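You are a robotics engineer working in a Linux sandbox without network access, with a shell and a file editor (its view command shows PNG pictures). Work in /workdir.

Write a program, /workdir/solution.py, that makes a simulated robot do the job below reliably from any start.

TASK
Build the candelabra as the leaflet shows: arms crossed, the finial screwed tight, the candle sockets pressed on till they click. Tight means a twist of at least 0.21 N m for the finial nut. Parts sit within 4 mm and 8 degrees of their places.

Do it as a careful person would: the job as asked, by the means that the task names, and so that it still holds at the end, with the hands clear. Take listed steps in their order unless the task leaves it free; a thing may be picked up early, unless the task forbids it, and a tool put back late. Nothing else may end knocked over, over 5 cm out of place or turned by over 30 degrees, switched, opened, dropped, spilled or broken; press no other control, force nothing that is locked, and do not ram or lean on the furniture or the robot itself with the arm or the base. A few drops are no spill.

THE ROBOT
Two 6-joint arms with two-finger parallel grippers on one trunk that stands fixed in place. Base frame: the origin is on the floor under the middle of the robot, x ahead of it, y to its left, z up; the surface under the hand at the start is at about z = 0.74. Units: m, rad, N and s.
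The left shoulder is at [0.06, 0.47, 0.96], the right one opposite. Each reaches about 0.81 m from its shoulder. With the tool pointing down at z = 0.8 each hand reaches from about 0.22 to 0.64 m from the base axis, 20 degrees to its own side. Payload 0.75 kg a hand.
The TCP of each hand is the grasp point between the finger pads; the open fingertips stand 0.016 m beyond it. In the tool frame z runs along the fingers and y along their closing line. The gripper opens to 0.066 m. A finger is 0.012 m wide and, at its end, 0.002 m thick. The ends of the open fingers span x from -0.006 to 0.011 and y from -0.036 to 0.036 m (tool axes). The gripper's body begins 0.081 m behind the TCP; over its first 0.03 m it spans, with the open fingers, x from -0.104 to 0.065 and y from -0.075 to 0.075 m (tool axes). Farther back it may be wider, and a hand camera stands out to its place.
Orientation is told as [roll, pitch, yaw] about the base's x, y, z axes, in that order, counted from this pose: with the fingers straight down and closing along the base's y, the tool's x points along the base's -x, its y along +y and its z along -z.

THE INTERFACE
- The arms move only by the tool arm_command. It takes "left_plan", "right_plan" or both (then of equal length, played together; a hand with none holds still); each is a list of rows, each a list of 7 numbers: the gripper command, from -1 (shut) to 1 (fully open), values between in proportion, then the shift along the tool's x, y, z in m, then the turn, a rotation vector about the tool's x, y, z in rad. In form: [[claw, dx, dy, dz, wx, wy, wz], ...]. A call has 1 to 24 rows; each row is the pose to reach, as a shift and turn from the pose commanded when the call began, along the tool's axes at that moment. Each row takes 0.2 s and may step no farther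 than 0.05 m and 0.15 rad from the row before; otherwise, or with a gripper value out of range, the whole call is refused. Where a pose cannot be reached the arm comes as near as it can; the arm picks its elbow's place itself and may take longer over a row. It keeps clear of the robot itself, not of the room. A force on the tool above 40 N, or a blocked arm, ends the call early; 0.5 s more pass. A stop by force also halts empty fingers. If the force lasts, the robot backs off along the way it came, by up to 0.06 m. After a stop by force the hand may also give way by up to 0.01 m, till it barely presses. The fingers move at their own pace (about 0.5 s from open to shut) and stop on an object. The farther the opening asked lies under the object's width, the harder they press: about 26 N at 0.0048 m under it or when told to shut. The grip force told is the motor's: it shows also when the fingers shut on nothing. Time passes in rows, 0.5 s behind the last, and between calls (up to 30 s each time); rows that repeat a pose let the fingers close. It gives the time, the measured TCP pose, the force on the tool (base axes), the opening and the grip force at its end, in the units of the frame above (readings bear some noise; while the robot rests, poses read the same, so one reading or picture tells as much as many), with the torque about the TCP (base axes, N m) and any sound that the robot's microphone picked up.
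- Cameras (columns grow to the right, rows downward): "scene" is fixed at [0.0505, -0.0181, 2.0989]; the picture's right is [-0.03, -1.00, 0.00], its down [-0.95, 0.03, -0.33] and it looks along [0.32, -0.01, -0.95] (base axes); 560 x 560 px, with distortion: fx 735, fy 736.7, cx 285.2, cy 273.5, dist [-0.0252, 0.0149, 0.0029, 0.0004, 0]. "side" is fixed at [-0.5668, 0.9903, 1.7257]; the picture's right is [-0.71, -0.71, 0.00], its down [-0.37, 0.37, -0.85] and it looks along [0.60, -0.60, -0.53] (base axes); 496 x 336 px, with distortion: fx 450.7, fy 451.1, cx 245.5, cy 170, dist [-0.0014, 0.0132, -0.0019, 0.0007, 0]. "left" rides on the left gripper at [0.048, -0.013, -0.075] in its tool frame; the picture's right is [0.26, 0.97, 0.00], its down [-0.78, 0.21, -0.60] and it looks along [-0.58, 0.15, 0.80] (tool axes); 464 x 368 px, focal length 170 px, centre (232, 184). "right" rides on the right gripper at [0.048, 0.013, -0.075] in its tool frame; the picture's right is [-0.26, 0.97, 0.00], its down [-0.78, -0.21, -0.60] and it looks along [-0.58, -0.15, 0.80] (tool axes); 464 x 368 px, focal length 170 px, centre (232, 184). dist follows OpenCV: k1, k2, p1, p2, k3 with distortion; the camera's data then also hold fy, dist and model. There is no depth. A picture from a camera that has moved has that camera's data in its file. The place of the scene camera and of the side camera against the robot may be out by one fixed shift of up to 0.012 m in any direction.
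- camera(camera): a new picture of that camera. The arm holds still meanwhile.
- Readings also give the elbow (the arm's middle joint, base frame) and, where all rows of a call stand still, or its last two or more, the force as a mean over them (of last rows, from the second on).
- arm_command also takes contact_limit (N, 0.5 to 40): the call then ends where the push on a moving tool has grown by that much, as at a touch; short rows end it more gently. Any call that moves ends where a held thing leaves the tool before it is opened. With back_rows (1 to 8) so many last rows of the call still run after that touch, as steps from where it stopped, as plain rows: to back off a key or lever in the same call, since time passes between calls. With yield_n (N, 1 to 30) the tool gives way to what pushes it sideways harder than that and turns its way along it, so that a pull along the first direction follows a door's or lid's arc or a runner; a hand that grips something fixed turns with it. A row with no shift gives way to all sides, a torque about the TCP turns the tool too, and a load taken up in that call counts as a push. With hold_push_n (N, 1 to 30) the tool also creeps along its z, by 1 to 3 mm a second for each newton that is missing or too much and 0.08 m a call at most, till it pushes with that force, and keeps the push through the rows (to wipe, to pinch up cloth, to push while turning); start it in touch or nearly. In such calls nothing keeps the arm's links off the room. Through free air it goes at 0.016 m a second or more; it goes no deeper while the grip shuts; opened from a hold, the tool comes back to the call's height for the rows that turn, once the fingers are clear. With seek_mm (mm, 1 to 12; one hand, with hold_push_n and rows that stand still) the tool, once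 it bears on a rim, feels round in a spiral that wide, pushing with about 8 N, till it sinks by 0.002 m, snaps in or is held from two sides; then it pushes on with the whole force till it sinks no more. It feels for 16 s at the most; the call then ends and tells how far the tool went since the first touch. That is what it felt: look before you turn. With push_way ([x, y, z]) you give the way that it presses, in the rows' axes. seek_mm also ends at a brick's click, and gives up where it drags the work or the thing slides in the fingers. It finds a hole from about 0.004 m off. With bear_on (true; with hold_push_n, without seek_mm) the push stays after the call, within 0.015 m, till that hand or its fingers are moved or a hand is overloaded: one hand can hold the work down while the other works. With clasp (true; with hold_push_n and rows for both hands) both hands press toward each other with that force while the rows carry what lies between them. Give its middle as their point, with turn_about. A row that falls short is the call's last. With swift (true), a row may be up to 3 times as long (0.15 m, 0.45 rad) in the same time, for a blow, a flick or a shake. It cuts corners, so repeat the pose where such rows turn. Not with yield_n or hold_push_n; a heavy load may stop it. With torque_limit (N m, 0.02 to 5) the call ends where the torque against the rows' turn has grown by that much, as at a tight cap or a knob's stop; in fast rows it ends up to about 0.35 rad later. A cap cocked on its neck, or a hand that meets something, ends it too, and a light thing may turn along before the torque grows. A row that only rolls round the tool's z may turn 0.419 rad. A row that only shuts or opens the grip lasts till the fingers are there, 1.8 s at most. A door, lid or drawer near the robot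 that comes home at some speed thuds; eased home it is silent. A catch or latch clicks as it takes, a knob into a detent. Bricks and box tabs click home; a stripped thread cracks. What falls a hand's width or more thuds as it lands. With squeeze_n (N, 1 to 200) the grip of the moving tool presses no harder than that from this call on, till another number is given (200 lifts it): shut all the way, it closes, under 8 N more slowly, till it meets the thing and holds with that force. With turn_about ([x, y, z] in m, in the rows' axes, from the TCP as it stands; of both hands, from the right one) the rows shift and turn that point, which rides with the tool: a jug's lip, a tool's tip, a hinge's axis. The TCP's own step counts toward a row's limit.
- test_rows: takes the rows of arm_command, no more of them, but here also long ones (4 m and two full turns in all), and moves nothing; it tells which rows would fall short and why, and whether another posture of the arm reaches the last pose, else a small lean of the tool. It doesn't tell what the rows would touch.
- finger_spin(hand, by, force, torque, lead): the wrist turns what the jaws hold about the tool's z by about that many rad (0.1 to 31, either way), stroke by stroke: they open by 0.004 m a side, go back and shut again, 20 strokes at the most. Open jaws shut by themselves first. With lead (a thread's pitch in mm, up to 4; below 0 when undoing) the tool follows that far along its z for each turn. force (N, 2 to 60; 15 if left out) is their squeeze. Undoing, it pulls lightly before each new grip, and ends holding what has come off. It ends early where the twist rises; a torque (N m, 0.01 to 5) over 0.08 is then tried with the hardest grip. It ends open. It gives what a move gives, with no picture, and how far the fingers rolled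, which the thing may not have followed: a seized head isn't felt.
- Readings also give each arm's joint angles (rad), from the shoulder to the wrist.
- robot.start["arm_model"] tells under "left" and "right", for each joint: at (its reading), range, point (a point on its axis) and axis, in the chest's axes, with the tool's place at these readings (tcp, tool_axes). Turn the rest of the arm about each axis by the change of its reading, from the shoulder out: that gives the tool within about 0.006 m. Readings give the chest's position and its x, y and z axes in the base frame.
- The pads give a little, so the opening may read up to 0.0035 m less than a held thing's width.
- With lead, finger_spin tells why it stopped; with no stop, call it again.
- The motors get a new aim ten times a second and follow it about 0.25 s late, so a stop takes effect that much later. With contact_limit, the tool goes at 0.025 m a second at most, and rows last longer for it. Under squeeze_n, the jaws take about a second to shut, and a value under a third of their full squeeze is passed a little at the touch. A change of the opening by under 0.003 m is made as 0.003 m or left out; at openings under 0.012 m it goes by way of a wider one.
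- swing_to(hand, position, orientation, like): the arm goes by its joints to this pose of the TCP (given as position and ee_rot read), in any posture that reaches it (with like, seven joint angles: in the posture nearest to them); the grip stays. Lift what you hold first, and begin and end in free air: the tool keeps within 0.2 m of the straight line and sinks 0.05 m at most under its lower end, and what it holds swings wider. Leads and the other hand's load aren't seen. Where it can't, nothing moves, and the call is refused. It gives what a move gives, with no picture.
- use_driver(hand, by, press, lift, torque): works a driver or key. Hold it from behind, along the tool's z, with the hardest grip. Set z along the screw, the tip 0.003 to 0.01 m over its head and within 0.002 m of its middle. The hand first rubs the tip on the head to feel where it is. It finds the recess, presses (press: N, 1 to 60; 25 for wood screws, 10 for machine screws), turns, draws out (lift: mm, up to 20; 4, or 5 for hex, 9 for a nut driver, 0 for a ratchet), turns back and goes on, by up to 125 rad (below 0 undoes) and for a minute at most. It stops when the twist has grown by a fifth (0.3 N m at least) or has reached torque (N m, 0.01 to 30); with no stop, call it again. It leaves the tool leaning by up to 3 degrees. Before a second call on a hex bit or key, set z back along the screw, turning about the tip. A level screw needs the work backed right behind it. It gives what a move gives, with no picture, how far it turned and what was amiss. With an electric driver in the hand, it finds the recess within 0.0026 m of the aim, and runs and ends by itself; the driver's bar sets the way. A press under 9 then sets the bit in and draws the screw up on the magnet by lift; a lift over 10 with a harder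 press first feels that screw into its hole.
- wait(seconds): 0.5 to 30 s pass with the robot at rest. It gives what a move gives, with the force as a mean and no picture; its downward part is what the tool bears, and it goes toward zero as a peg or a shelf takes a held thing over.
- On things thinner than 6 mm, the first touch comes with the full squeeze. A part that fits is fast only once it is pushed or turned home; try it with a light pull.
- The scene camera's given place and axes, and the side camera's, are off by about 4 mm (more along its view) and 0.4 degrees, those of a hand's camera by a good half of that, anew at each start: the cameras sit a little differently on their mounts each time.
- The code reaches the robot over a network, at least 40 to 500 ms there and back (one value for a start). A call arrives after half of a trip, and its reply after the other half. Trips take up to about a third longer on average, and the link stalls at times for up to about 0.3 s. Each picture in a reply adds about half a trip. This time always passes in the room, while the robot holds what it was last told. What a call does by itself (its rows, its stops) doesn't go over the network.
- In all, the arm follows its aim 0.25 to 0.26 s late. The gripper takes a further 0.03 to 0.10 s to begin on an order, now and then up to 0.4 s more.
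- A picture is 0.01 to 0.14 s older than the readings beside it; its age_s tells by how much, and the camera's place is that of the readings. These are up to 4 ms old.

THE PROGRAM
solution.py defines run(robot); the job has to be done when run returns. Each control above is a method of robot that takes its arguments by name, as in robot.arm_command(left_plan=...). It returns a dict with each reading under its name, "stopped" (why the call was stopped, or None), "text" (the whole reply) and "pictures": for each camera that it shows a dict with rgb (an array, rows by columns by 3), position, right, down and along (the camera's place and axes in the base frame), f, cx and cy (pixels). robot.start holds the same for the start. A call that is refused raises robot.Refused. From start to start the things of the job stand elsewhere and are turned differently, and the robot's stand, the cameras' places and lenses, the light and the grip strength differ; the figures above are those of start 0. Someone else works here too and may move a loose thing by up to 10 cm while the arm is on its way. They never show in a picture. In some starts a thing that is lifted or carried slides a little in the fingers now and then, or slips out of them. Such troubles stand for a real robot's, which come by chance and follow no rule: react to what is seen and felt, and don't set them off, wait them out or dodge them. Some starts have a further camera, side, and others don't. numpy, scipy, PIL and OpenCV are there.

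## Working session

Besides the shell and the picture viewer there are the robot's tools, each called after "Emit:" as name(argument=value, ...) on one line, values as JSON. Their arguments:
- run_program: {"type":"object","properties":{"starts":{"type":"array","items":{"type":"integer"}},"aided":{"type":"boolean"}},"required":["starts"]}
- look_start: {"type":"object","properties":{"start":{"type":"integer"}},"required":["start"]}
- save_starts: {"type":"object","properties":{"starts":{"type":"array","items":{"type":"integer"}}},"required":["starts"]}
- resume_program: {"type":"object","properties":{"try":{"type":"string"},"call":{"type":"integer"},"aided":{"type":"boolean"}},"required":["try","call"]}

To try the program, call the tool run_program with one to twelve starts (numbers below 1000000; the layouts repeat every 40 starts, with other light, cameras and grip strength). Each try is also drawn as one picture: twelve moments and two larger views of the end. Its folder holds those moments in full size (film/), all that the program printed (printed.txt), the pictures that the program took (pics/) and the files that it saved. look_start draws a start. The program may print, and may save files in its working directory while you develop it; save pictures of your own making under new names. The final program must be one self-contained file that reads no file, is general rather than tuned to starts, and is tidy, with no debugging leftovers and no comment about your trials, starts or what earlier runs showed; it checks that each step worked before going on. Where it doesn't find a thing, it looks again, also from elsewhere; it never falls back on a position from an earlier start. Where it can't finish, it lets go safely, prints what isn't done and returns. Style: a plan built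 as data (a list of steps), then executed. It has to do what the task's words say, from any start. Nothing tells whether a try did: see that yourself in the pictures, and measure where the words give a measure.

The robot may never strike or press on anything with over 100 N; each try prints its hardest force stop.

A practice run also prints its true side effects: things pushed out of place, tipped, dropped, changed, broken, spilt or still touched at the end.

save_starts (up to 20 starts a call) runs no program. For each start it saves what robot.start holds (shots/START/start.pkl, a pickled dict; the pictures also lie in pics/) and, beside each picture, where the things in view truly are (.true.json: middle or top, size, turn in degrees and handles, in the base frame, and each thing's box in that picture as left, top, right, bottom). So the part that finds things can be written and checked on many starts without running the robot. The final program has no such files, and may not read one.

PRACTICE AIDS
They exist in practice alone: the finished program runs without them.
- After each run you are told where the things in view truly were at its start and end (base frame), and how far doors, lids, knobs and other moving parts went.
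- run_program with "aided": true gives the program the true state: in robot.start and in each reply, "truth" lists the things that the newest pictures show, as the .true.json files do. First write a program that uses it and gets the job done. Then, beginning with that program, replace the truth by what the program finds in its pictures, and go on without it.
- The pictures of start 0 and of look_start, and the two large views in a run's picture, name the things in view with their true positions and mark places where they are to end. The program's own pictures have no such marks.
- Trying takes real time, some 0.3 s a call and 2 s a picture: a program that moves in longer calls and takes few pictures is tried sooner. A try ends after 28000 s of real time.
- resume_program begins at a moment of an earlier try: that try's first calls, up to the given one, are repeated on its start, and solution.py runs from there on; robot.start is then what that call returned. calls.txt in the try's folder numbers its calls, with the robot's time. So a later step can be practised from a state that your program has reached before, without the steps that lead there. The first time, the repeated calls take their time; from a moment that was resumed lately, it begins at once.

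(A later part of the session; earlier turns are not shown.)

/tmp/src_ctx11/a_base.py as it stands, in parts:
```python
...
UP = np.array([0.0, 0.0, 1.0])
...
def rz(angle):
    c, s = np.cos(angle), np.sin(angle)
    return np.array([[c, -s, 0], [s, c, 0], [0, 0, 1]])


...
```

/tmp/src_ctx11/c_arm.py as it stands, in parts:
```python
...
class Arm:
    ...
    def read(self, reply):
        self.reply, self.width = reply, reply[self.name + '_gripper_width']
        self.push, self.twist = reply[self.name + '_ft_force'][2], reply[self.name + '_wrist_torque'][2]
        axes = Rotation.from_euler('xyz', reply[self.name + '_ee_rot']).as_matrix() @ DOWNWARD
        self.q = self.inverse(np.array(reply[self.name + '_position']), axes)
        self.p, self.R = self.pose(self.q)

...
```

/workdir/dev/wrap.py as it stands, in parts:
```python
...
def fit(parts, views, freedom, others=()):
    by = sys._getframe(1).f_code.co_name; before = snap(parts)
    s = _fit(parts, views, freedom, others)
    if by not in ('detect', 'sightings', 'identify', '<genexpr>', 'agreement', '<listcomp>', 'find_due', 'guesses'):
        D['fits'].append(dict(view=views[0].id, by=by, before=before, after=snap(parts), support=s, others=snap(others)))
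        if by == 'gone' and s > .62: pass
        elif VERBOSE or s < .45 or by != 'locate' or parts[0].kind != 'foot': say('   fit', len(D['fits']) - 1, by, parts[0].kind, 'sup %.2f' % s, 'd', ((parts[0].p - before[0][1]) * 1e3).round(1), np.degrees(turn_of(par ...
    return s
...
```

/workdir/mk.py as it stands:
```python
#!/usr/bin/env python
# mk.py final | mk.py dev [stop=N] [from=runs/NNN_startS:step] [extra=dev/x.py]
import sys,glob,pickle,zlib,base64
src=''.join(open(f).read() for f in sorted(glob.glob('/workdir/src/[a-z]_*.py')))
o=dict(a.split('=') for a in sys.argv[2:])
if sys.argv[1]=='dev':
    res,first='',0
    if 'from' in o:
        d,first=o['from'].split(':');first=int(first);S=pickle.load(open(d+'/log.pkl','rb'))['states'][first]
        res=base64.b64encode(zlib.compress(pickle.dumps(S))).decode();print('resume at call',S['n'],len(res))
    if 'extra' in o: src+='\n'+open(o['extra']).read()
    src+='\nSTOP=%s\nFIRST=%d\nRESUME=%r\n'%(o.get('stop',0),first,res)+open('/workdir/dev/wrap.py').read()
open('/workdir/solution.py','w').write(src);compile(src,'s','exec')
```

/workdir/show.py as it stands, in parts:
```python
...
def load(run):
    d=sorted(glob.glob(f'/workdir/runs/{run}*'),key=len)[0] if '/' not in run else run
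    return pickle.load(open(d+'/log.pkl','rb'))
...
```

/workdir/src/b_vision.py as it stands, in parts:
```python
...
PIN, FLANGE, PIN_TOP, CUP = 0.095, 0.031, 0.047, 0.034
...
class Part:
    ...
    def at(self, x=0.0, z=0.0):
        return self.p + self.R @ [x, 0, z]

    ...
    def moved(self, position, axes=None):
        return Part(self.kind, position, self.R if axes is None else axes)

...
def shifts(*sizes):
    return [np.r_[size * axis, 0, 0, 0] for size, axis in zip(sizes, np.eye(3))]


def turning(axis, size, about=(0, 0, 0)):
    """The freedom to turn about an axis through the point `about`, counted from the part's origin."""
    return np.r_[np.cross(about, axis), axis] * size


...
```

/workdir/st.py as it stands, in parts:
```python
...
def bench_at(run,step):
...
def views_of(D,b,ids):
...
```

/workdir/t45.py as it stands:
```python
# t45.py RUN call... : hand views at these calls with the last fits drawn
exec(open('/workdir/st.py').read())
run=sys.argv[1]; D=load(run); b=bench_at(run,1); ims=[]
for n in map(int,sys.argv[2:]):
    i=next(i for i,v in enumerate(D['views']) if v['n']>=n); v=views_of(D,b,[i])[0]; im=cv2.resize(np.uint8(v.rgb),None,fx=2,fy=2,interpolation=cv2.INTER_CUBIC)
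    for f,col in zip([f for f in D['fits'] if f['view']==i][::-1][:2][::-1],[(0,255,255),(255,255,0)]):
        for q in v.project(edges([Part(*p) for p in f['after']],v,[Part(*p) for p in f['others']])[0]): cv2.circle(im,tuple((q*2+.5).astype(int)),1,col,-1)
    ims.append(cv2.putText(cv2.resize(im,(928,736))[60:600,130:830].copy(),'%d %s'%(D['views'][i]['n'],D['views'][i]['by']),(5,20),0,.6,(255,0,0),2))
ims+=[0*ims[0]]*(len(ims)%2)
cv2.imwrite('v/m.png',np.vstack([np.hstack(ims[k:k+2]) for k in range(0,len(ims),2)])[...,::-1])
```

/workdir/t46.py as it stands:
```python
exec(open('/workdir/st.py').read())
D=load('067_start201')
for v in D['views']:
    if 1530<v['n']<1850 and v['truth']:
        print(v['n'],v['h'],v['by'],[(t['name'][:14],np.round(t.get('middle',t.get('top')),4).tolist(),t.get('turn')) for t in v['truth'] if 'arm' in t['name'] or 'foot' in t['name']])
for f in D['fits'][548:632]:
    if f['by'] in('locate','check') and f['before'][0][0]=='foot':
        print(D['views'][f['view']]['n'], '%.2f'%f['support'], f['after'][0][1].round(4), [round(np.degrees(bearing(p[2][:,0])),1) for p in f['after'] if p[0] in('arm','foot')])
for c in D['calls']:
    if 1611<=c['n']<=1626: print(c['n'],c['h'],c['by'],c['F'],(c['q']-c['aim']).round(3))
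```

```bash
cd /workdir && sed -i "s/\[(t\['name'\]\[:14\].*for t in v/[t for t in v/" t46.py && python3 t46.py 2>&1 | cut -c1-700 | head -4; sed -i "s/^for v in D\['views'\]:/for v in []:/" t46.py; python3 t46.py | cut -c1-200
```

```text
1539 left check [{'name': 'candelabra foot', 'centre': [0.326, 0.026, 0.824], 'size': [0.14, 0.14, 0.169], 'yaw': -42.0, 'tilt': 0, 'foot_top_z': [0.74, 0.909]}, {'name': 'candelabra arm', 'centre': [0.326, 0.026, 0.866], 'size': [0.212, 0.029, 0.047], 'yaw': 50.0, 'tilt': 0, 'foot_top_z': [0.843, 0.89]}, {'name': 'candelabra arm', 'centre': [0.325, 0.026, 0.908], 'size': [0.212, 0.029, 0.047], 'yaw': -44.0, 'tilt': 0, 'foot_top_z': [0.885, 0.932]}]
1545 right pick_up [{'name': 'candelabra foot', 'centre': [0.326, 0.026, 0.824], 'size': [0.14, 0.14, 0.169], 'yaw': -42.0, 'tilt': 0, 'foot_top_z': [0.74, 0.909]}, {'name': 'candelabra arm', 'centre': [0.326, 0.026, 0.866], 'size': [0.212, 0.029, 0.047], 'yaw': 50.0, 'tilt': 0, 'foot_top_z': [0.843, 0.89]}, {'name': 'candelabra arm', 'centre': [0.325, 0.026, 0.908], 'size': [0.212, 0.029, 0.047], 'yaw': -44.0, 'tilt': 0, 'foot_top_z': [0.885, 0.932]}]
1551 right pick_up [{'name': 'candelabra foot', 'centre': [0.326, 0.026, 0.824], 'size': [0.14, 0.14, 0.169], 'yaw': -42.0, 'tilt': 0, 'foot_top_z': [0.74, 0.909]}, {'name': 'candelabra arm', 'centre': [0.326, 0.026, 0.866], 'size': [0.212, 0.029, 0.047], 'yaw': 50.0, 'tilt': 0, 'foot_top_z': [0.843, 0.89]}, {'name': 'candelabra arm', 'centre': [0.325, 0.026, 0.908], 'size': [0.212, 0.029, 0.047], 'yaw': -44.0, 'tilt': 0, 'foot_top_z': [0.885, 0.932]}]
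1553 right offer [{'name': 'candelabra foot', 'centre': [0.326, 0.026, 0.824], 'size': [0.14, 0.14, 0.169], 'yaw': -42.0, 'tilt': 0, 'foot_top_z': [0.74, 0.909]}, {'name': 'candelabra arm', 'centre': [0.326, 0.026, 0.866], 'size': [0.212, 0.029, 0.047], 'yaw': 50.0, 'tilt': 0, 'foot_top_z': [0.843, 0.89]}, {'name': 'candelabra arm', 'centre': [0.325, 0.026, 0.908], 'size': [0.212, 0.029, 0.047], 'yaw': -44.0, 'tilt': 0, 'foot_top_z': [0.885, 0.932]}]
1539 0.58 [0.3255 0.0243 0.7365] [np.float64(45.2), np.float64(49.2), np.float64(-39.9)]
1539 0.61 [0.3255 0.0243 0.7365] [np.float64(45.8), np.float64(49.8), np.float64(-39.3)]
1539 0.65 [0.325  0.0243 0.7374] [np.float64(45.8), np.float64(49.8), np.float64(-39.3)]
1553 0.68 [0.327  0.0294 0.7374] [np.float64(45.8), np.float64(50.0), np.float64(-43.9)]
1553 0.74 [0.327  0.0294 0.7374] [np.float64(45.8), np.float64(50.1), np.float64(-43.8)]
1553 0.79 [0.327  0.0291 0.738 ] [np.float64(45.8), np.float64(50.1), np.float64(-43.8)]
1574 0.70 [0.3257 0.0274 0.738 ] [np.float64(45.8), np.float64(50.1), np.float64(-43.8)]
1574 0.70 [0.3257 0.0274 0.738 ] [np.float64(45.8), np.float64(50.1), np.float64(-43.8)]
1574 0.74 [0.3257 0.0273 0.7377] [np.float64(45.8), np.float64(50.1), np.float64(-43.8)]
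1589 0.61 [0.3268 0.0297 0.7377] [np.float64(45.8), np.float64(50.1), np.float64(-43.8)]
1589 0.63 [0.3268 0.0297 0.7377] [np.float64(45.8), np.float64(50.1), np.float64(-43.8)]
1589 0.64 [0.3266 0.0289 0.7388] [np.float64(45.8), np.float64(50.1), np.float64(-43.8)]
1602 0.63 [0.3261 0.0252 0.7388] [np.float64(45.8), np.float64(50.1), np.float64(-43.8)]
1602 0.63 [0.3261 0.0252 0.7388] [np.float64(45.7), np.float64(50.0), np.float64(-43.9)]
1602 0.67 [0.3258 0.025  0.7406] [np.float64(45.7), np.float64(50.0), np.float64(-43.9)]
1611 0.58 [0.3253 0.0249 0.7406] [np.float64(45.7), np.float64(50.0), np.float64(-43.9)]
1611 0.60 [0.3253 0.0249 0.7406] [np.float64(46.2), np.float64(50.4), np.float64(-43.5)]
1611 0.61 [0.3255 0.0249 0.7409] [np.float64(46.2), np.float64(50.4), np.float64(-43.5)]
1623 0.40 [0.3234 0.0236 0.7409] [np.float64(46.2), np.float64(50.4), np.float64(-43.5)]
1623 0.40 [0.3234 0.0236 0.7409] [np.float64(45.9), np.float64(50.2), np.float64(-43.7)]
1623 0.40 [0.3236 0.0236 0.7409] [np.float64(45.9), np.float64(50.2), np.float64(-43.7)]
1645 0.46 [0.3231 0.025  0.7409] [np.float64(45.9), np.float64(50.2), np.float64(-43.7)]
1645 0.47 [0.3231 0.025  0.7409] [np.float64(46.1), np.float64(50.3), np.float64(-43.6)]
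1645 0.46 [0.3229 0.025  0.7408] [np.float64(46.1), np.float64(50.3), np.float64(-43.6)]
1691 0.45 [0.3238 0.0252 0.7408] [np.float64(46.1), np.float64(50.3), np.float64(-43.6)]
1691 0.48 [0.3238 0.0252 0.7408] [np.float64(45.5), np.float64(49.8), np.float64(-44.1)]
1691 0.49 [0.3237 0.0251 0.7409] [np.float64(45.5), np.float64(49.8), np.float64(-44.1)]
1713 0.44 [0.3238 0.0266 0.7409] [np.float64(45.5), np.float64(49.8), np.float64(-44.1)]
1713 0.46 [0.3238 0.0266 0.7409] [np.float64(45.0), np.float64(49.2), np.float64(-44.7)]
1713 0.47 [0.3235 0.0269 0.7408] [np.float64(45.0), np.float64(49.2), np.float64(-44.7)]
1734 0.45 [0.3239 0.0277 0.7408] [np.float64(45.0), np.float64(49.2), np.float64(-44.7)]
1734 0.45 [0.3239 0.0277 0.7408] [np.float64(45.2), np.float64(49.5), np.float64(-44.5)]
1734 0.45 [0.3237 0.0276 0.7403] [np.float64(45.2), np.float64(49.5), np.float64(-44.5)]
1759 0.54 [0.324  0.0267 0.7403] [np.float64(45.2), np.float64(49.5), np.float64(-44.5)]
1759 0.51 [0.324  0.0267 0.7403] [np.float64(45.5), np.float64(49.8), np.float64(-44.2)]
1759 0.52 [0.3241 0.0266 0.7405] [np.float64(45.5), np.float64(49.8), np.float64(-44.2)]
1813 0.46 [0.3238 0.0253 0.7405] [np.float64(45.5), np.float64(49.8), np.float64(-44.2)]
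1813 0.45 [0.3238 0.0253 0.7405] [np.float64(45.4), np.float64(49.7), np.float64(-44.3)]
1813 0.47 [0.3239 0.0252 0.7406] [np.float64(45.4), np.float64(49.7), np.float64(-44.3)]
1612 right follow [-0.6, 0.4, 0.5] [ 0.002  0.006  0.004  0.006 -0.003 -0.012]
1614 right follow [-0.8, -1.3, 1.3] [-0.007  0.005  0.012 -0.008 -0.007  0.006]
1615 right settle [1.7, 1.1, 1.4] [-0.006  0.007  0.     0.005 -0.007 -0.013]
1616 right follow [-1.3, -1.0, 2.1] [ 0.001  0.006  0.01  -0.008 -0.006  0.005]
1617 right settle [1.1, 2.3, -2.8] [-0.005  0.031 -0.002 -0.001 -0.007 -0.006]
1618 right settle [1.8, 2.9, -2.1] [-0.006  0.03  -0.001  0.002 -0.003 -0.005]
1619 right grip [2.0, 1.6, 0.9] [-0.004  0.028  0.001  0.011 -0.004 -0.014]
1620 right follow [2.1, 1.7, -2.8] [-0.003  0.028  0.005  0.016 -0.005 -0.022]
1622 right follow [-4.6, -3.0, -0.3] [-0.     0.004  0.024 -0.005 -0.012 -0.008]
1624 right follow [4.9, 3.3, -0.4] [ 0.003  0.038  0.    -0.016  0.002  0.005]
1625 right poise [-1.3, -2.2, -0.3] [ 0.     0.011  0.009 -0.01  -0.001 -0.   ]
1626 right poise [-2.2, -1.6, 0.1] [ 0.     0.013  0.008 -0.008 -0.001 -0.003]
```

```bash
cd /workdir && cat > t46.py <<'E'
exec(open('/workdir/st.py').read())
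D=load('067_start201')
for v in D['views']:
    if 1600<v['n']<1850 and v['truth']:
        print(v['n'],v['h'],v['by'],[(t['name'][-4:],t['centre'],t['yaw'],t['tilt']) for t in v['truth'] if 'arm' in t['name'] or 'foot' in t['name']], None if v['q'] is None else v['q'].round(2))
E
python3 t46.py | cut -c1-250; python3 t45.py 067_start201 1611 1621 1623 1645
```

```text
1602 right offer [('foot', [0.326, 0.026, 0.824], -42.0, 0), (' arm', [0.326, 0.026, 0.866], 50.0, 0), (' arm', [0.326, 0.026, 0.908], -43.0, 0)] [ 1.22  0.71  0.77  0.03  1.38 -0.18]
1611 right check [('foot', [0.326, 0.026, 0.824], -42.0, 0), (' arm', [0.326, 0.027, 0.866], 50.0, 0), (' arm', [0.326, 0.026, 0.908], -44.0, 0)] [ 1.22  0.68  0.83  0.03  1.34 -0.18]
1613 right pick_up [('foot', [0.326, 0.026, 0.824], -42.0, 0), (' arm', [0.326, 0.027, 0.866], 50.0, 0), (' arm', [0.326, 0.026, 0.908], -44.0, 0)] [ 0.83  0.45  2.13  1.51  0.58 -2.28]
1621 right pick_up [('foot', [0.326, 0.026, 0.824], -42.0, 0), (' arm', [0.326, 0.027, 0.866], 50.0, 0), (' arm', [0.326, 0.026, 0.908], -44.0, 0)] [ 0.84  0.45  2.12  1.51  0.58 -2.27]
1623 right offer [('foot', [0.32, 0.029, 0.824], -47.0, 0), (' arm', [0.32, 0.03, 0.866], 44.0, 0), (' arm', [0.32, 0.029, 0.908], -49.0, 0)] [ 0.65  0.67  0.97  0.73  1.54 -1.67]
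1645 right offer [('foot', [0.32, 0.029, 0.824], -47.0, 0), (' arm', [0.32, 0.03, 0.866], 45.0, 0), (' arm', [0.32, 0.029, 0.908], -49.0, 0)] [ 0.63  0.68  0.99  0.79  1.55 -1.69]
1691 right offer [('foot', [0.32, 0.029, 0.824], -47.0, 0), (' arm', [0.32, 0.03, 0.866], 45.0, 0), (' arm', [0.32, 0.029, 0.908], -49.0, 0)] [ 0.65  0.66  1.02  0.8   1.53 -1.69]
1713 right offer [('foot', [0.32, 0.029, 0.824], -47.0, 0), (' arm', [0.32, 0.03, 0.866], 45.0, 0), (' arm', [0.32, 0.029, 0.908], -49.0, 0)] [ 0.65  0.66  1.02  0.8   1.54 -1.69]
1734 right offer [('foot', [0.32, 0.029, 0.824], -47.0, 0), (' arm', [0.32, 0.03, 0.866], 45.0, 0), (' arm', [0.32, 0.029, 0.908], -49.0, 0)] [ 0.65  0.66  1.03  0.79  1.53 -1.69]
1759 right offer [('foot', [0.32, 0.029, 0.824], -47.0, 0), (' arm', [0.32, 0.03, 0.866], 45.0, 0), (' arm', [0.32, 0.029, 0.908], -49.0, 0)] [ 0.65  0.66  1.03  0.8   1.53 -1.7 ]
1813 right offer [('foot', [0.32, 0.029, 0.824], -47.0, 0), (' arm', [0.32, 0.03, 0.866], 45.0, 0), (' arm', [0.32, 0.029, 0.908], -49.0, 0)] [ 0.65  0.66  1.02  0.79  1.53 -1.7 ]
1835 right put_down [('foot', [0.32, 0.029, 0.824], -47.0, 0), (' arm', [0.32, 0.03, 0.866], 45.0, 0), (' arm', [0.32, 0.029, 0.908], -49.0, 0)] [ 0.2   0.75  1.51  0.48  1.56 -2.61]
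1842 right put_down [('foot', [0.32, 0.029, 0.824], -47.0, 0), (' arm', [0.32, 0.03, 0.866], 45.0, 0), (' arm', [0.32, 0.029, 0.908], -49.0, 0)] [ 0.2   0.76  1.49  0.48  1.58 -2.61]
1846 scene scan [('foot', [0.32, 0.029, 0.824], -47.0, 0), (' arm', [0.32, 0.03, 0.866], 45.0, 0), (' arm', [0.32, 0.029, 0.908], -49.0, 0)] None
1849 right look_at [('foot', [0.32, 0.029, 0.824], -47.0, 0), (' arm', [0.32, 0.03, 0.866], 45.0, 0), (' arm', [0.32, 0.029, 0.908], -49.0, 0)] [ 0.53  0.98  0.64 -0.02  1.52  2.96]
```

View /workdir/v/m.png

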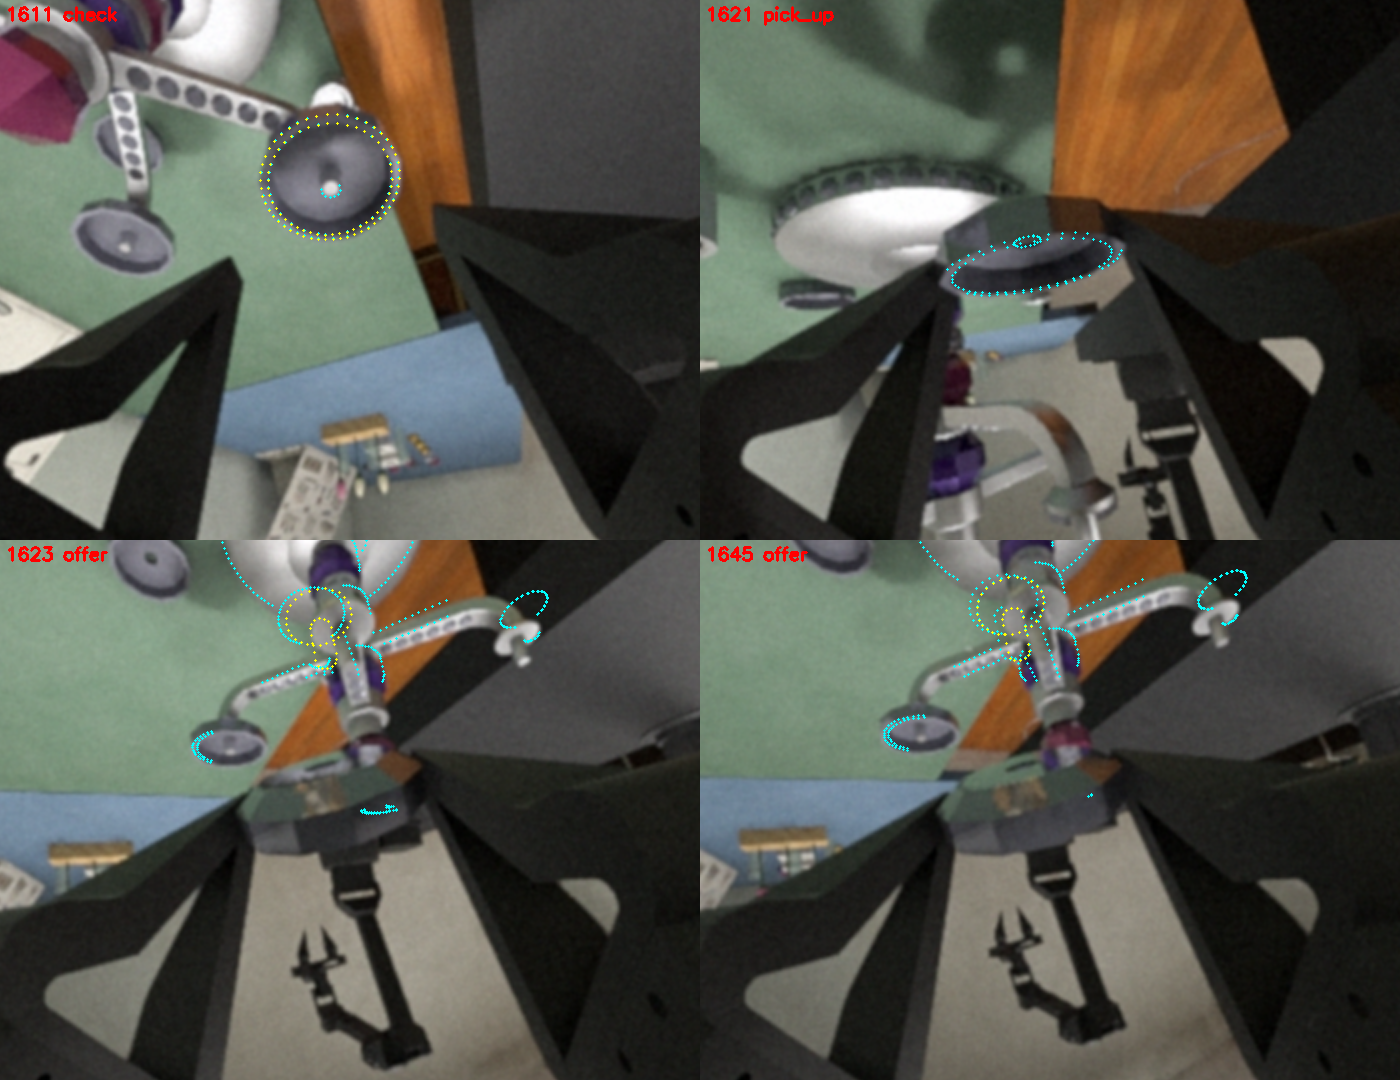

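```bash
cd /workdir && cat show.py | head -40; cat > t47.py <<'E'
# locate capture test: perturb the model, re-fit, compare
exec(open('/workdir/st.py').read())
import time
rng=np.random.default_rng(0)
def old(built,view,hiding):
    fit(built,[view],shifts(.007,.007),hiding); fit(built,[view],[turning(UP,.08)],hiding)
    return fit(built,[view],shifts(.001,.001,.0015),hiding)
def joint(built,view,hiding):
    fit(built,[view],shifts(.007,.007)+[turning(UP,.08)],hiding)
    fit(built,[view],shifts(.002,.002)+[turning(UP,.02)],hiding)
    return fit(built,[view],shifts(.001,.001,.0015),hiding)
def cp(b): return [p.moved(p.p) for p in b]
rows=[]
for run in sys.argv[1:]:
    D=load(run); b=bench_at(run,1); F=D['fits']
    ks=[k for k,f in enumerate(F[:-2]) if f['by']=='locate' and f['before'][0][0]=='foot' and all(F[k+j]['by']=='locate' and F[k+j]['view']==f['view'] and F[k+j]['before'][0][0]=='foot' for j in (1,2))]
    for k in ks[::3]:
        f=F[k]; v=views_of(D,b,[f['view']])[0]; hid=[Part(*p) for p in f['others']]; ref=[Part(*p) for p in F[k+2]['after']]
        def err(m): return max(np.linalg.norm((a.at(x)-c.at(x))[:2]) for a,c in zip(m,ref) if a.kind=='arm' for x in(-PIN,PIN))
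        for pert in (0,1):
            m0=[Part(*p) for p in f['before']]; s=np.r_[rng.uniform(-.008,.008,2),0]*pert; R=rz(rng.uniform(-.11,.11)*pert); piv=m0[0].p
            m0=[p.moved(piv+s+R@(p.p-piv),R@p.R) for p in m0]; row=[pert]
            for fn in(old,joint):
                m=cp(m0); t=time.time(); sup=fn(m,v,hid); row+=[sup,err(m),time.time()-t]
            rows.append(row)
rows=np.array(rows); np.save('/tmp/t47.npy',rows)
for pert in(0,1):
    r=rows[rows[:,0]==pert]; best=np.where(r[:,4]>r[:,1],r[:,5],r[:,2])
    print(pert,len(r),'old bad',(r[:,2]>.003).mean(),'joint bad',(r[:,5]>.003).mean(),'best bad',(best>.003).mean(),'sup',np.percentile(r[:,1],[0,2,10,50]),np.percentile(r[:,4],[0,2,10,50]),'t',r[:,3].mean(),r[:,6].mean())
    print('  sup of bad',np.percentile(r[r[:,2]>.003,1],[10,50,90,100]) if (r[:,2]>.003).any() else '', np.sort(np.maximum(r[:,1],r[:,4])[best>.003]))
E
./mk.py dev >/dev/null; time python3 t47.py 065_start200 065_start201 065_start203 065_start204 065_start205 065_start206 065_start207 065_start209
```

```text
# show.py RUN calls a b | fits i j k ... | views i j k
exec(open('/workdir/off.py').read())
def load(run):
    d=sorted(glob.glob(f'/workdir/runs/{run}*'),key=len)[0] if '/' not in run else run
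    return pickle.load(open(d+'/log.pkl','rb'))
ARMS={n:Arm(Fake(0),n) for n in('left','right')}
def mkview(D,i):
    v=D['views'][i]
    if v['h']=='scene':
        return None
    w=View(dict(f=v['f'],cx=232.,cy=184.,position=v['c'],right=v['R'][:,0],down=v['R'][:,1],along=v['R'][:,2],rgb=v['rgb']))
    a=ARMS[v['h']];a.error=v['error'];p,R=a.pose(v['q']);w.p,w.tR=p,R;w.eye=a;w.q=v['q']
    w.hide_fingers([p+finger_points(v['width'],side,(0.016,-0.06))@R.T for side in(-1,1)]);return w
def fitpic(D,i,size=110,scale=3,which='after',dots=True):
    f=D['fits'][i];v=mkview(D,f['view']);parts=[Part(*p) for p in f[which]];others=[Part(*p) for p in f['others']]
    pts=edges(parts,v,others)[0];u=v.project(pts) if len(pts) else v.project(parts[0].p)[None]
    im=cv2.resize(np.uint8(255*np.clip(D['views'][f['view']]['rgb'][...,::-1]/255,0,1)**.7),None,fx=scale,fy=scale,interpolation=cv2.INTER_CUBIC)
    if dots:
      for a in u: cv2.circle(im,tuple(np.int32(((a+.5)*scale-.5)*8)),5,(0,0,255),-1,cv2.LINE_AA,3)
    c=(u.min(0)+u.max(0))/2;lo=np.clip(c-size/2,0,[464-size,368-size]).astype(int)*scale
    return im[lo[1]:lo[1]+size*scale,lo[0]:lo[0]+size*scale]
if __name__=='__main__':
    D=load(sys.argv[1]);a=sys.argv[3:]
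    if sys.argv[2]=='calls':
        err={v['h']:v['error'] for v in D['views']}
        for c in D['calls']:
            if int(a[0])<=c['n']<=int(a[1]):
                A=ARMS[c['h']];A.error=err.get(c['h'],A.error);p,R=A.pose(c['q'])
                print(c['n'],c['h'][0],c['by'][:6],p,'hd %.1f'%np.degrees(bearing(R[:,1])-np.pi/2),'lag',((c['q']-c['aim'])*1e3).round().astype(int),'F',c['F'],'M',c['M'],'w',c['w'],c['gf'])
    if sys.argv[2].startswith('fits'):
        size=int(sys.argv[2][4:] or 110);sc=max(1,390//size)
        mosaic([fitpic(D,int(i),size,sc) for i in a],min(len(a),1600//(size*sc)),labels=a)
    if sys.argv[2]=='views':
        mosaic([np.uint8(255*(D['views'][int(i)]['rgb'][...,::-1]/255)**.8) for i in a],3,labels=a)
    if sys.argv[2]=='multi':   # show.py - multi[size] run:fit ...
        passTraceback (most recent call last):
  File "/workdir/t47.py", line 15, in <module>
    D=load(run); b=bench_at(run,1); F=D['fits']
  File "<string>", line 5, in load
FileNotFoundError: [Errno 2] No such file or directory: '/workdir/runs/065_start200/log.pkl'

real	0m0.747s
user	0m0.756s
sys	0m0.082s
```

```bash
cd /workdir && ls runs/*/log.pkl | tail -40 | tr '\n' ' '; time python3 t47.py 064_start106 064_start107 064_start122 064_start123 064_start124 064_start129 064_start131 064_start132
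```

```text
runs/058_start34/log.pkl runs/058_start5/log.pkl runs/059_start1/log.pkl runs/059_start17/log.pkl runs/059_start20/log.pkl runs/059_start28/log.pkl runs/059_start34/log.pkl runs/059_start5/log.pkl runs/060_start34/log.pkl runs/061_start1/log.pkl runs/061_start17/log.pkl runs/061_start20/log.pkl runs/061_start28/log.pkl runs/061_start34/log.pkl runs/061_start5/log.pkl runs/062_start41/log.pkl runs/062_start46/log.pkl runs/062_start50/log.pkl runs/062_start53/log.pkl runs/063_start42/log.pkl runs/063_start43/log.pkl runs/063_start44/log.pkl runs/063_start47/log.pkl runs/063_start48/log.pkl runs/063_start49/log.pkl runs/063_start51/log.pkl runs/063_start52/log.pkl runs/064_start106/log.pkl runs/064_start107/log.pkl runs/064_start122/log.pkl runs/064_start123/log.pkl runs/064_start124/log.pkl runs/064_start129/log.pkl runs/064_start131/log.pkl runs/064_start132/log.pkl runs/066_start208/log.pkl runs/067_start201/log.pkl runs/067_start202/log.pkl runs/067_start207/log.pkl runs/067_start208/log.pkl 0 64 old bad 0.0 joint bad 0.03125 best bad 0.03125 sup [0.3831 0.6077 0.6421 0.7316] [0.6107 0.6231 0.6408 0.7364] t 0.14559727162122726 0.17129837721586227
  sup of bad  [0.6318 0.7968]
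1 64 old bad 0.234375 joint bad 0.078125 best bad 0.078125 sup [0.3549 0.4265 0.5552 0.7047] [0.3456 0.603  0.6337 0.734 ] t 0.14249976351857185 0.17709512263536453
  sup of bad [0.4305 0.5703 0.8509 0.8938] [0.3549 0.6049 0.7989 0.8855 0.8938]
real	0m59.012s
user	1m33.028s
sys	0m3.346s
```

```bash
cd /workdir && cat > t48.py <<'E'
exec(open('/workdir/st.py').read())
import collections
S=collections.defaultdict(list)
for d in sorted(glob.glob('/workdir/runs/0[56]*/log.pkl')):
    r=d.split('/')[-2]
    if r<'052': continue
    D=pickle.load(open(d,'rb')); F=D['fits']
    for k,f in enumerate(F):
        kinds=[p[0] for p in f['before']]
        if f['by']=='find_foot': S['find_foot',kinds.count('arm'),D['views'][f['view']]['h']=='scene'].append((f['support'],r,D['views'][f['view']]['n']))
        if f['by']=='locate' and kinds[0]=='foot' and not(k+1<len(F) and F[k+1]['by']=='locate' and F[k+1]['view']==f['view'] and F[k+1]['before'][0][0]=='foot'):
            S['locate',kinds.count('arm'),D['views'][f['view']]['by']].append((f['support'],r,D['views'][f['view']]['n']))
        if f['by']=='locate' and kinds[0]!='foot': S['near',len(kinds),D['views'][f['view']]['by']].append((f['support'],r,D['views'][f['view']]['n']))
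for k in sorted(S):
    v=sorted(S[k]); print(k,len(v),np.percentile([x[0] for x in v],[2,10,50]).round(2),[(round(float(a),2),b[:3]+b[9:],c) for a,b,c in v[:4]])
E
python3 t48.py | cut -c1-220
```

```text
('find_foot', 0, True) 187 [0.45 0.63 0.7 ] [(0.0, '05416', 73), (0.12, '06344', 195), (0.27, '0615', 156), (0.37, '0595', 162)]
('find_foot', 1, True) 82 [0.54 0.6  0.71] [(0.51, '064107', 897), (0.54, '064107', 621), (0.54, '064107', 759), (0.55, '064107', 1040)]
('find_foot', 2, True) 272 [0.43 0.64 0.74] [(0.28, '06117', 1241), (0.32, '064132', 1314), (0.33, '064132', 1605), (0.35, '06117', 819)]
('locate', 0, 'check') 224 [0.69 0.74 0.83] [(0.64, '06349', 235), (0.67, '06241', 227), (0.68, '05424', 115), (0.69, '05419', 111)]
('locate', 0, 'offer') 297 [0.63 0.71 0.8 ] [(0.18, '06344', 178), (0.61, '05734', 159), (0.62, '05739', 165), (0.62, '06241', 215)]
('locate', 0, 'slide_foot') 169 [0.64 0.73 0.84] [(0.45, '0615', 111), (0.48, '0595', 113), (0.62, '06246', 114), (0.63, '05419', 54)]
('locate', 1, 'check') 141 [0.65 0.69 0.77] [(0.6, '05735', 240), (0.62, '064132', 315), (0.65, '05419', 177), (0.65, '067207', 295)]
('locate', 1, 'offer') 136 [0.65 0.68 0.76] [(0.63, '06241', 366), (0.63, '05424', 192), (0.65, '05314', 244), (0.65, '067207', 287)]
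('locate', 2, 'check') 1006 [0.6  0.65 0.74] [(0.18, '06117', 846), (0.38, '064132', 1565), (0.49, '05629', 604), (0.54, '05730', 497)]
('locate', 2, 'grip_finial') 683 [0.57 0.62 0.7 ] [(0.51, '05418', 371), (0.52, '06241', 546), (0.52, '05735', 359), (0.53, '05418', 381)]
('locate', 2, 'offer') 777 [0.51 0.63 0.75] [(0.19, '06117', 1227), (0.24, '06117', 1101), (0.34, '067201', 2048), (0.36, '06117', 969)]
('near', 1, 'offer') 265 [0.44 0.68 0.81] [(0.28, '06117', 803), (0.31, '06117', 969), (0.33, '067207', 762), (0.34, '067207', 867)]
('near', 2, 'check') 246 [0.72 0.78 0.88] [(0.55, '05417', 442), (0.6, '067201', 1589), (0.69, '05738', 531), (0.71, '05627', 460)]
('near', 2, 'offer') 239 [0.53 0.8  0.89] [(0.27, '064132', 1590), (0.47, '064122', 1900), (0.5, '05629', 874), (0.51, '064122', 1794)]
('near', 3, 'check') 444 [0.7  0.79 0.87] [(0.29, '05629', 604), (0.46, '05629', 1578), (0.47, '05629', 964), (0.52, '05629', 1422)]
('near', 3, 'offer') 192 [0.69 0.76 0.84] [(0.54, '05610', 807), (0.6, '05610', 790), (0.61, '05424', 712), (0.66, '0585', 1214)]
('near', 4, 'check') 185 [0.62 0.67 0.77] [(0.59, '05314', 833), (0.62, '06246', 1297), (0.62, '05426', 753), (0.62, '05311', 823)]
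```

```bash
cd /workdir && cat sc.py; python3 sc.py 061_start5:156 059_start5:162 054_start16:73 064_start132:1314
```

```text
# sc.py run:call ... first scene picture after that call, with accepted/identified places marked
exec(open('/workdir/st.py').read())
ims=[]
for a in sys.argv[1:]:
    run,n=a.split(':'); D=load(run); n=int(n); b=bench_at(run,1)
    i=next(i for i,v in enumerate(D['views']) if v['h']=='scene' and v['n']>=n); v=views_of(D,b,[i])[0]
    X,Y=np.meshgrid(np.arange(.88,.1,-.00135),np.arange(.62,-.66,-.00135),indexing='ij')
    im=np.uint8(255*(v.sample(v.rgb,v.project(np.dstack([X,Y,0*X+.755])))/255)**.8)
    for x in np.arange(.2,.9,.1): cv2.putText(im,'%.1f'%x,(0,int((.88-x)/.00135)+4),0,.4,(255,255,0),1)
    for y in np.arange(-.6,.61,.1): cv2.putText(im,'%.1f'%y,(int((.62-y)/.00135)-12,im.shape[0]-4),0,.4,(255,255,0),1)
    cv2.putText(im,a,(40,14),0,.5,(255,0,0),2); ims.append(im); del D
ims+=[0*ims[0]]*(len(ims)%2)
cv2.imwrite('v/m.png',np.vstack([np.hstack(ims[k:k+2]) for k in range(0,len(ims),2)])[...,::-1])
```

View /workdir/v/m.png

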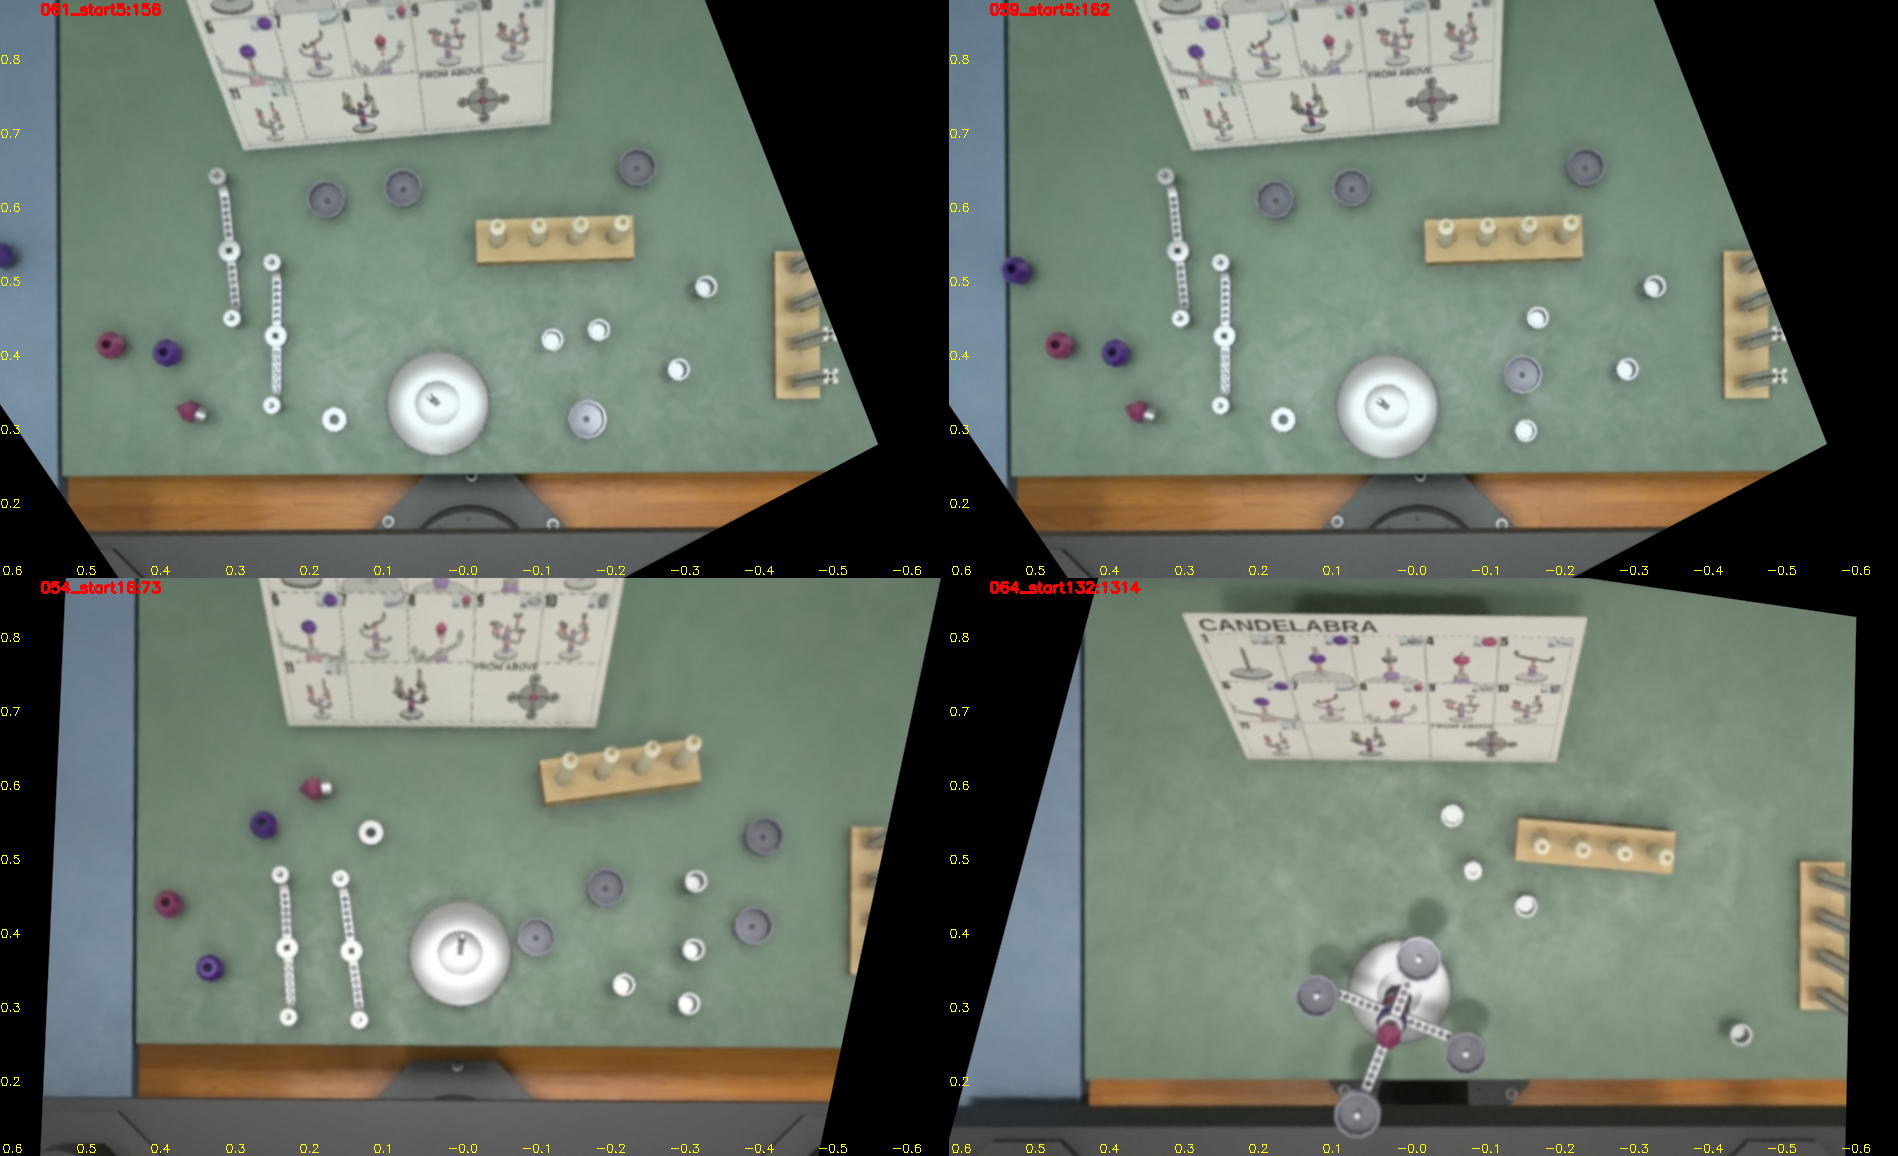

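```bash
cd /workdir && python3 show.py 067_start201 fits130 586 587 588 593 561 562 && cat >> t48.py <<'E'
S=collections.defaultdict(list)
for d in sorted(glob.glob('/workdir/runs/0[56]*/log.pkl')):
    r=d.split('/')[-2]
    if r<'052': continue
    D=pickle.load(open(d,'rb')); F=D['fits']; best={}
    for k,f in enumerate(F):
        if f['by']=='gauge' and f['support']>best.get(f['view'],(0,))[0]: best[f['view']]=f['support'],f['before'][0][0],k,f['before'][0][2][2,2]>.9
    for v,(s,kind,k,up) in best.items(): S[kind,up].append((s,r,k))
print('gauge')
for k in sorted(S):
    v=sorted(S[k]); print(k,len(v),np.percentile([x[0] for x in v],[2,10,50]).round(2),[(round(float(a),2),b[:3]+':'+b[9:],c) for a,b,c in v[:6]])
E
python3 t48.py | sed -n '/^gauge/,$p' | cut -c1-250
```

```text
gauge
('arm', np.False_) 28 [0.43 0.67 0.79] [(0.22, '064:132', 1604), (0.61, '063:42', 190), (0.66, '063:48', 130), (0.67, '063:43', 435), (0.71, '063:43', 433), (0.72, '057:37', 143)]
('arm', np.True_) 345 [0.68 0.72 0.79] [(0.31, '061:5', 278), (0.32, '061:5', 301), (0.36, '061:5', 326), (0.51, '062:50', 85), (0.55, '061:5', 234), (0.61, '064:129', 3511)]
('candle', np.False_) 11 [0.34 0.42 0.79] [(0.32, '061:34', 519), (0.42, '061:20', 541), (0.66, '061:34', 491), (0.67, '058:1', 550), (0.73, '061:20', 524), (0.79, '061:34', 490)]
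('candle', np.True_) 480 [0.7  0.79 0.89] [(0.34, '061:1', 587), (0.54, '053:4', 238), (0.58, '053:4', 274), (0.61, '053:4', 236), (0.63, '053:3', 277), (0.64, '061:1', 628)]
('finial', np.False_) 241 [0.66 0.75 0.86] [(0.54, '054:16', 93), (0.61, '056:8', 74), (0.62, '053:10', 159), (0.63, '053:10', 114), (0.65, '053:10', 161), (0.66, '053:10', 280)]
('finial', np.True_) 239 [0.75 0.83 0.96] [(0.55, '054:16', 96), (0.62, '054:19', 148), (0.66, '054:25', 103), (0.68, '053:13', 103), (0.73, '054:19', 99), (0.75, '054:25', 120)]
('pink bead', np.False_) 12 [0.86 0.9  0.98] [(0.85, '063:43', 252), (0.9, '058:34', 120), (0.96, '058:17', 204), (0.98, '063:44', 252), (0.98, '058:5', 126), (0.98, '058:1', 119)]
('pink bead', np.True_) 193 [0.91 0.94 0.98] [(0.65, '063:43', 254), (0.78, '061:1', 142), (0.87, '064:132', 665), (0.9, '062:50', 37), (0.91, '056:30', 33), (0.91, '057:30', 34)]
('purple bead', np.False_) 23 [0.9  0.91 1.  ] [(0.9, '063:43', 416), (0.9, '058:5', 169), (0.91, '061:5', 70), (0.92, '063:49', 173), (0.94, '063:43', 379), (0.97, '061:5', 95)]
('purple bead', np.True_) 362 [0.91 0.94 0.98] [(0.65, '063:48', 117), (0.8, '064:131', 1626), (0.86, '058:34', 60), (0.88, '056:27', 13), (0.89, '056:31', 44), (0.9, '062:46', 72)]
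('ring', np.False_) 8 [0.72 0.74 0.81] [(0.72, '063:48', 359), (0.74, '063:48', 312), (0.78, '067:207', 296), (0.8, '063:48', 360), (0.81, '063:48', 311), (0.83, '064:132', 2124)]
('ring', np.True_) 749 [0.63 0.81 0.94] [(0.4, '067:207', 275), (0.44, '062:41', 131), (0.45, '067:207', 272), (0.46, '067:202', 224), (0.55, '067:207', 267), (0.56, '067:202', 219)]
('socket', np.False_) 34 [0.69 0.74 0.83] [(0.67, '063:43', 733), (0.7, '064:129', 4798), (0.71, '061:34', 425), (0.74, '058:1', 465), (0.74, '061:20', 413), (0.75, '057:37', 338)]
('socket', np.True_) 660 [0.69 0.77 0.91] [(0.45, '064:122', 19536), (0.46, '064:122', 19541), (0.47, '064:122', 19529), (0.47, '056:29', 276), (0.5, '064:122', 19517), (0.51, '067:201', 18)]
('spacer', np.False_) 6 [0.69 0.71 0.76] [(0.69, '063:47', 178), (0.73, '063:47', 177), (0.73, '063:47', 89), (0.8, '063:47', 88), (0.8, '064:122', 762), (0.89, '063:47', 202)]
('spacer', np.True_) 185 [0.62 0.7  0.83] [(0.58, '061:20', 103), (0.58, '062:46', 27), (0.6, '056:6', 27), (0.6, '058:20', 125), (0.63, '057:37', 26), (0.64, '056:9', 18)]
```

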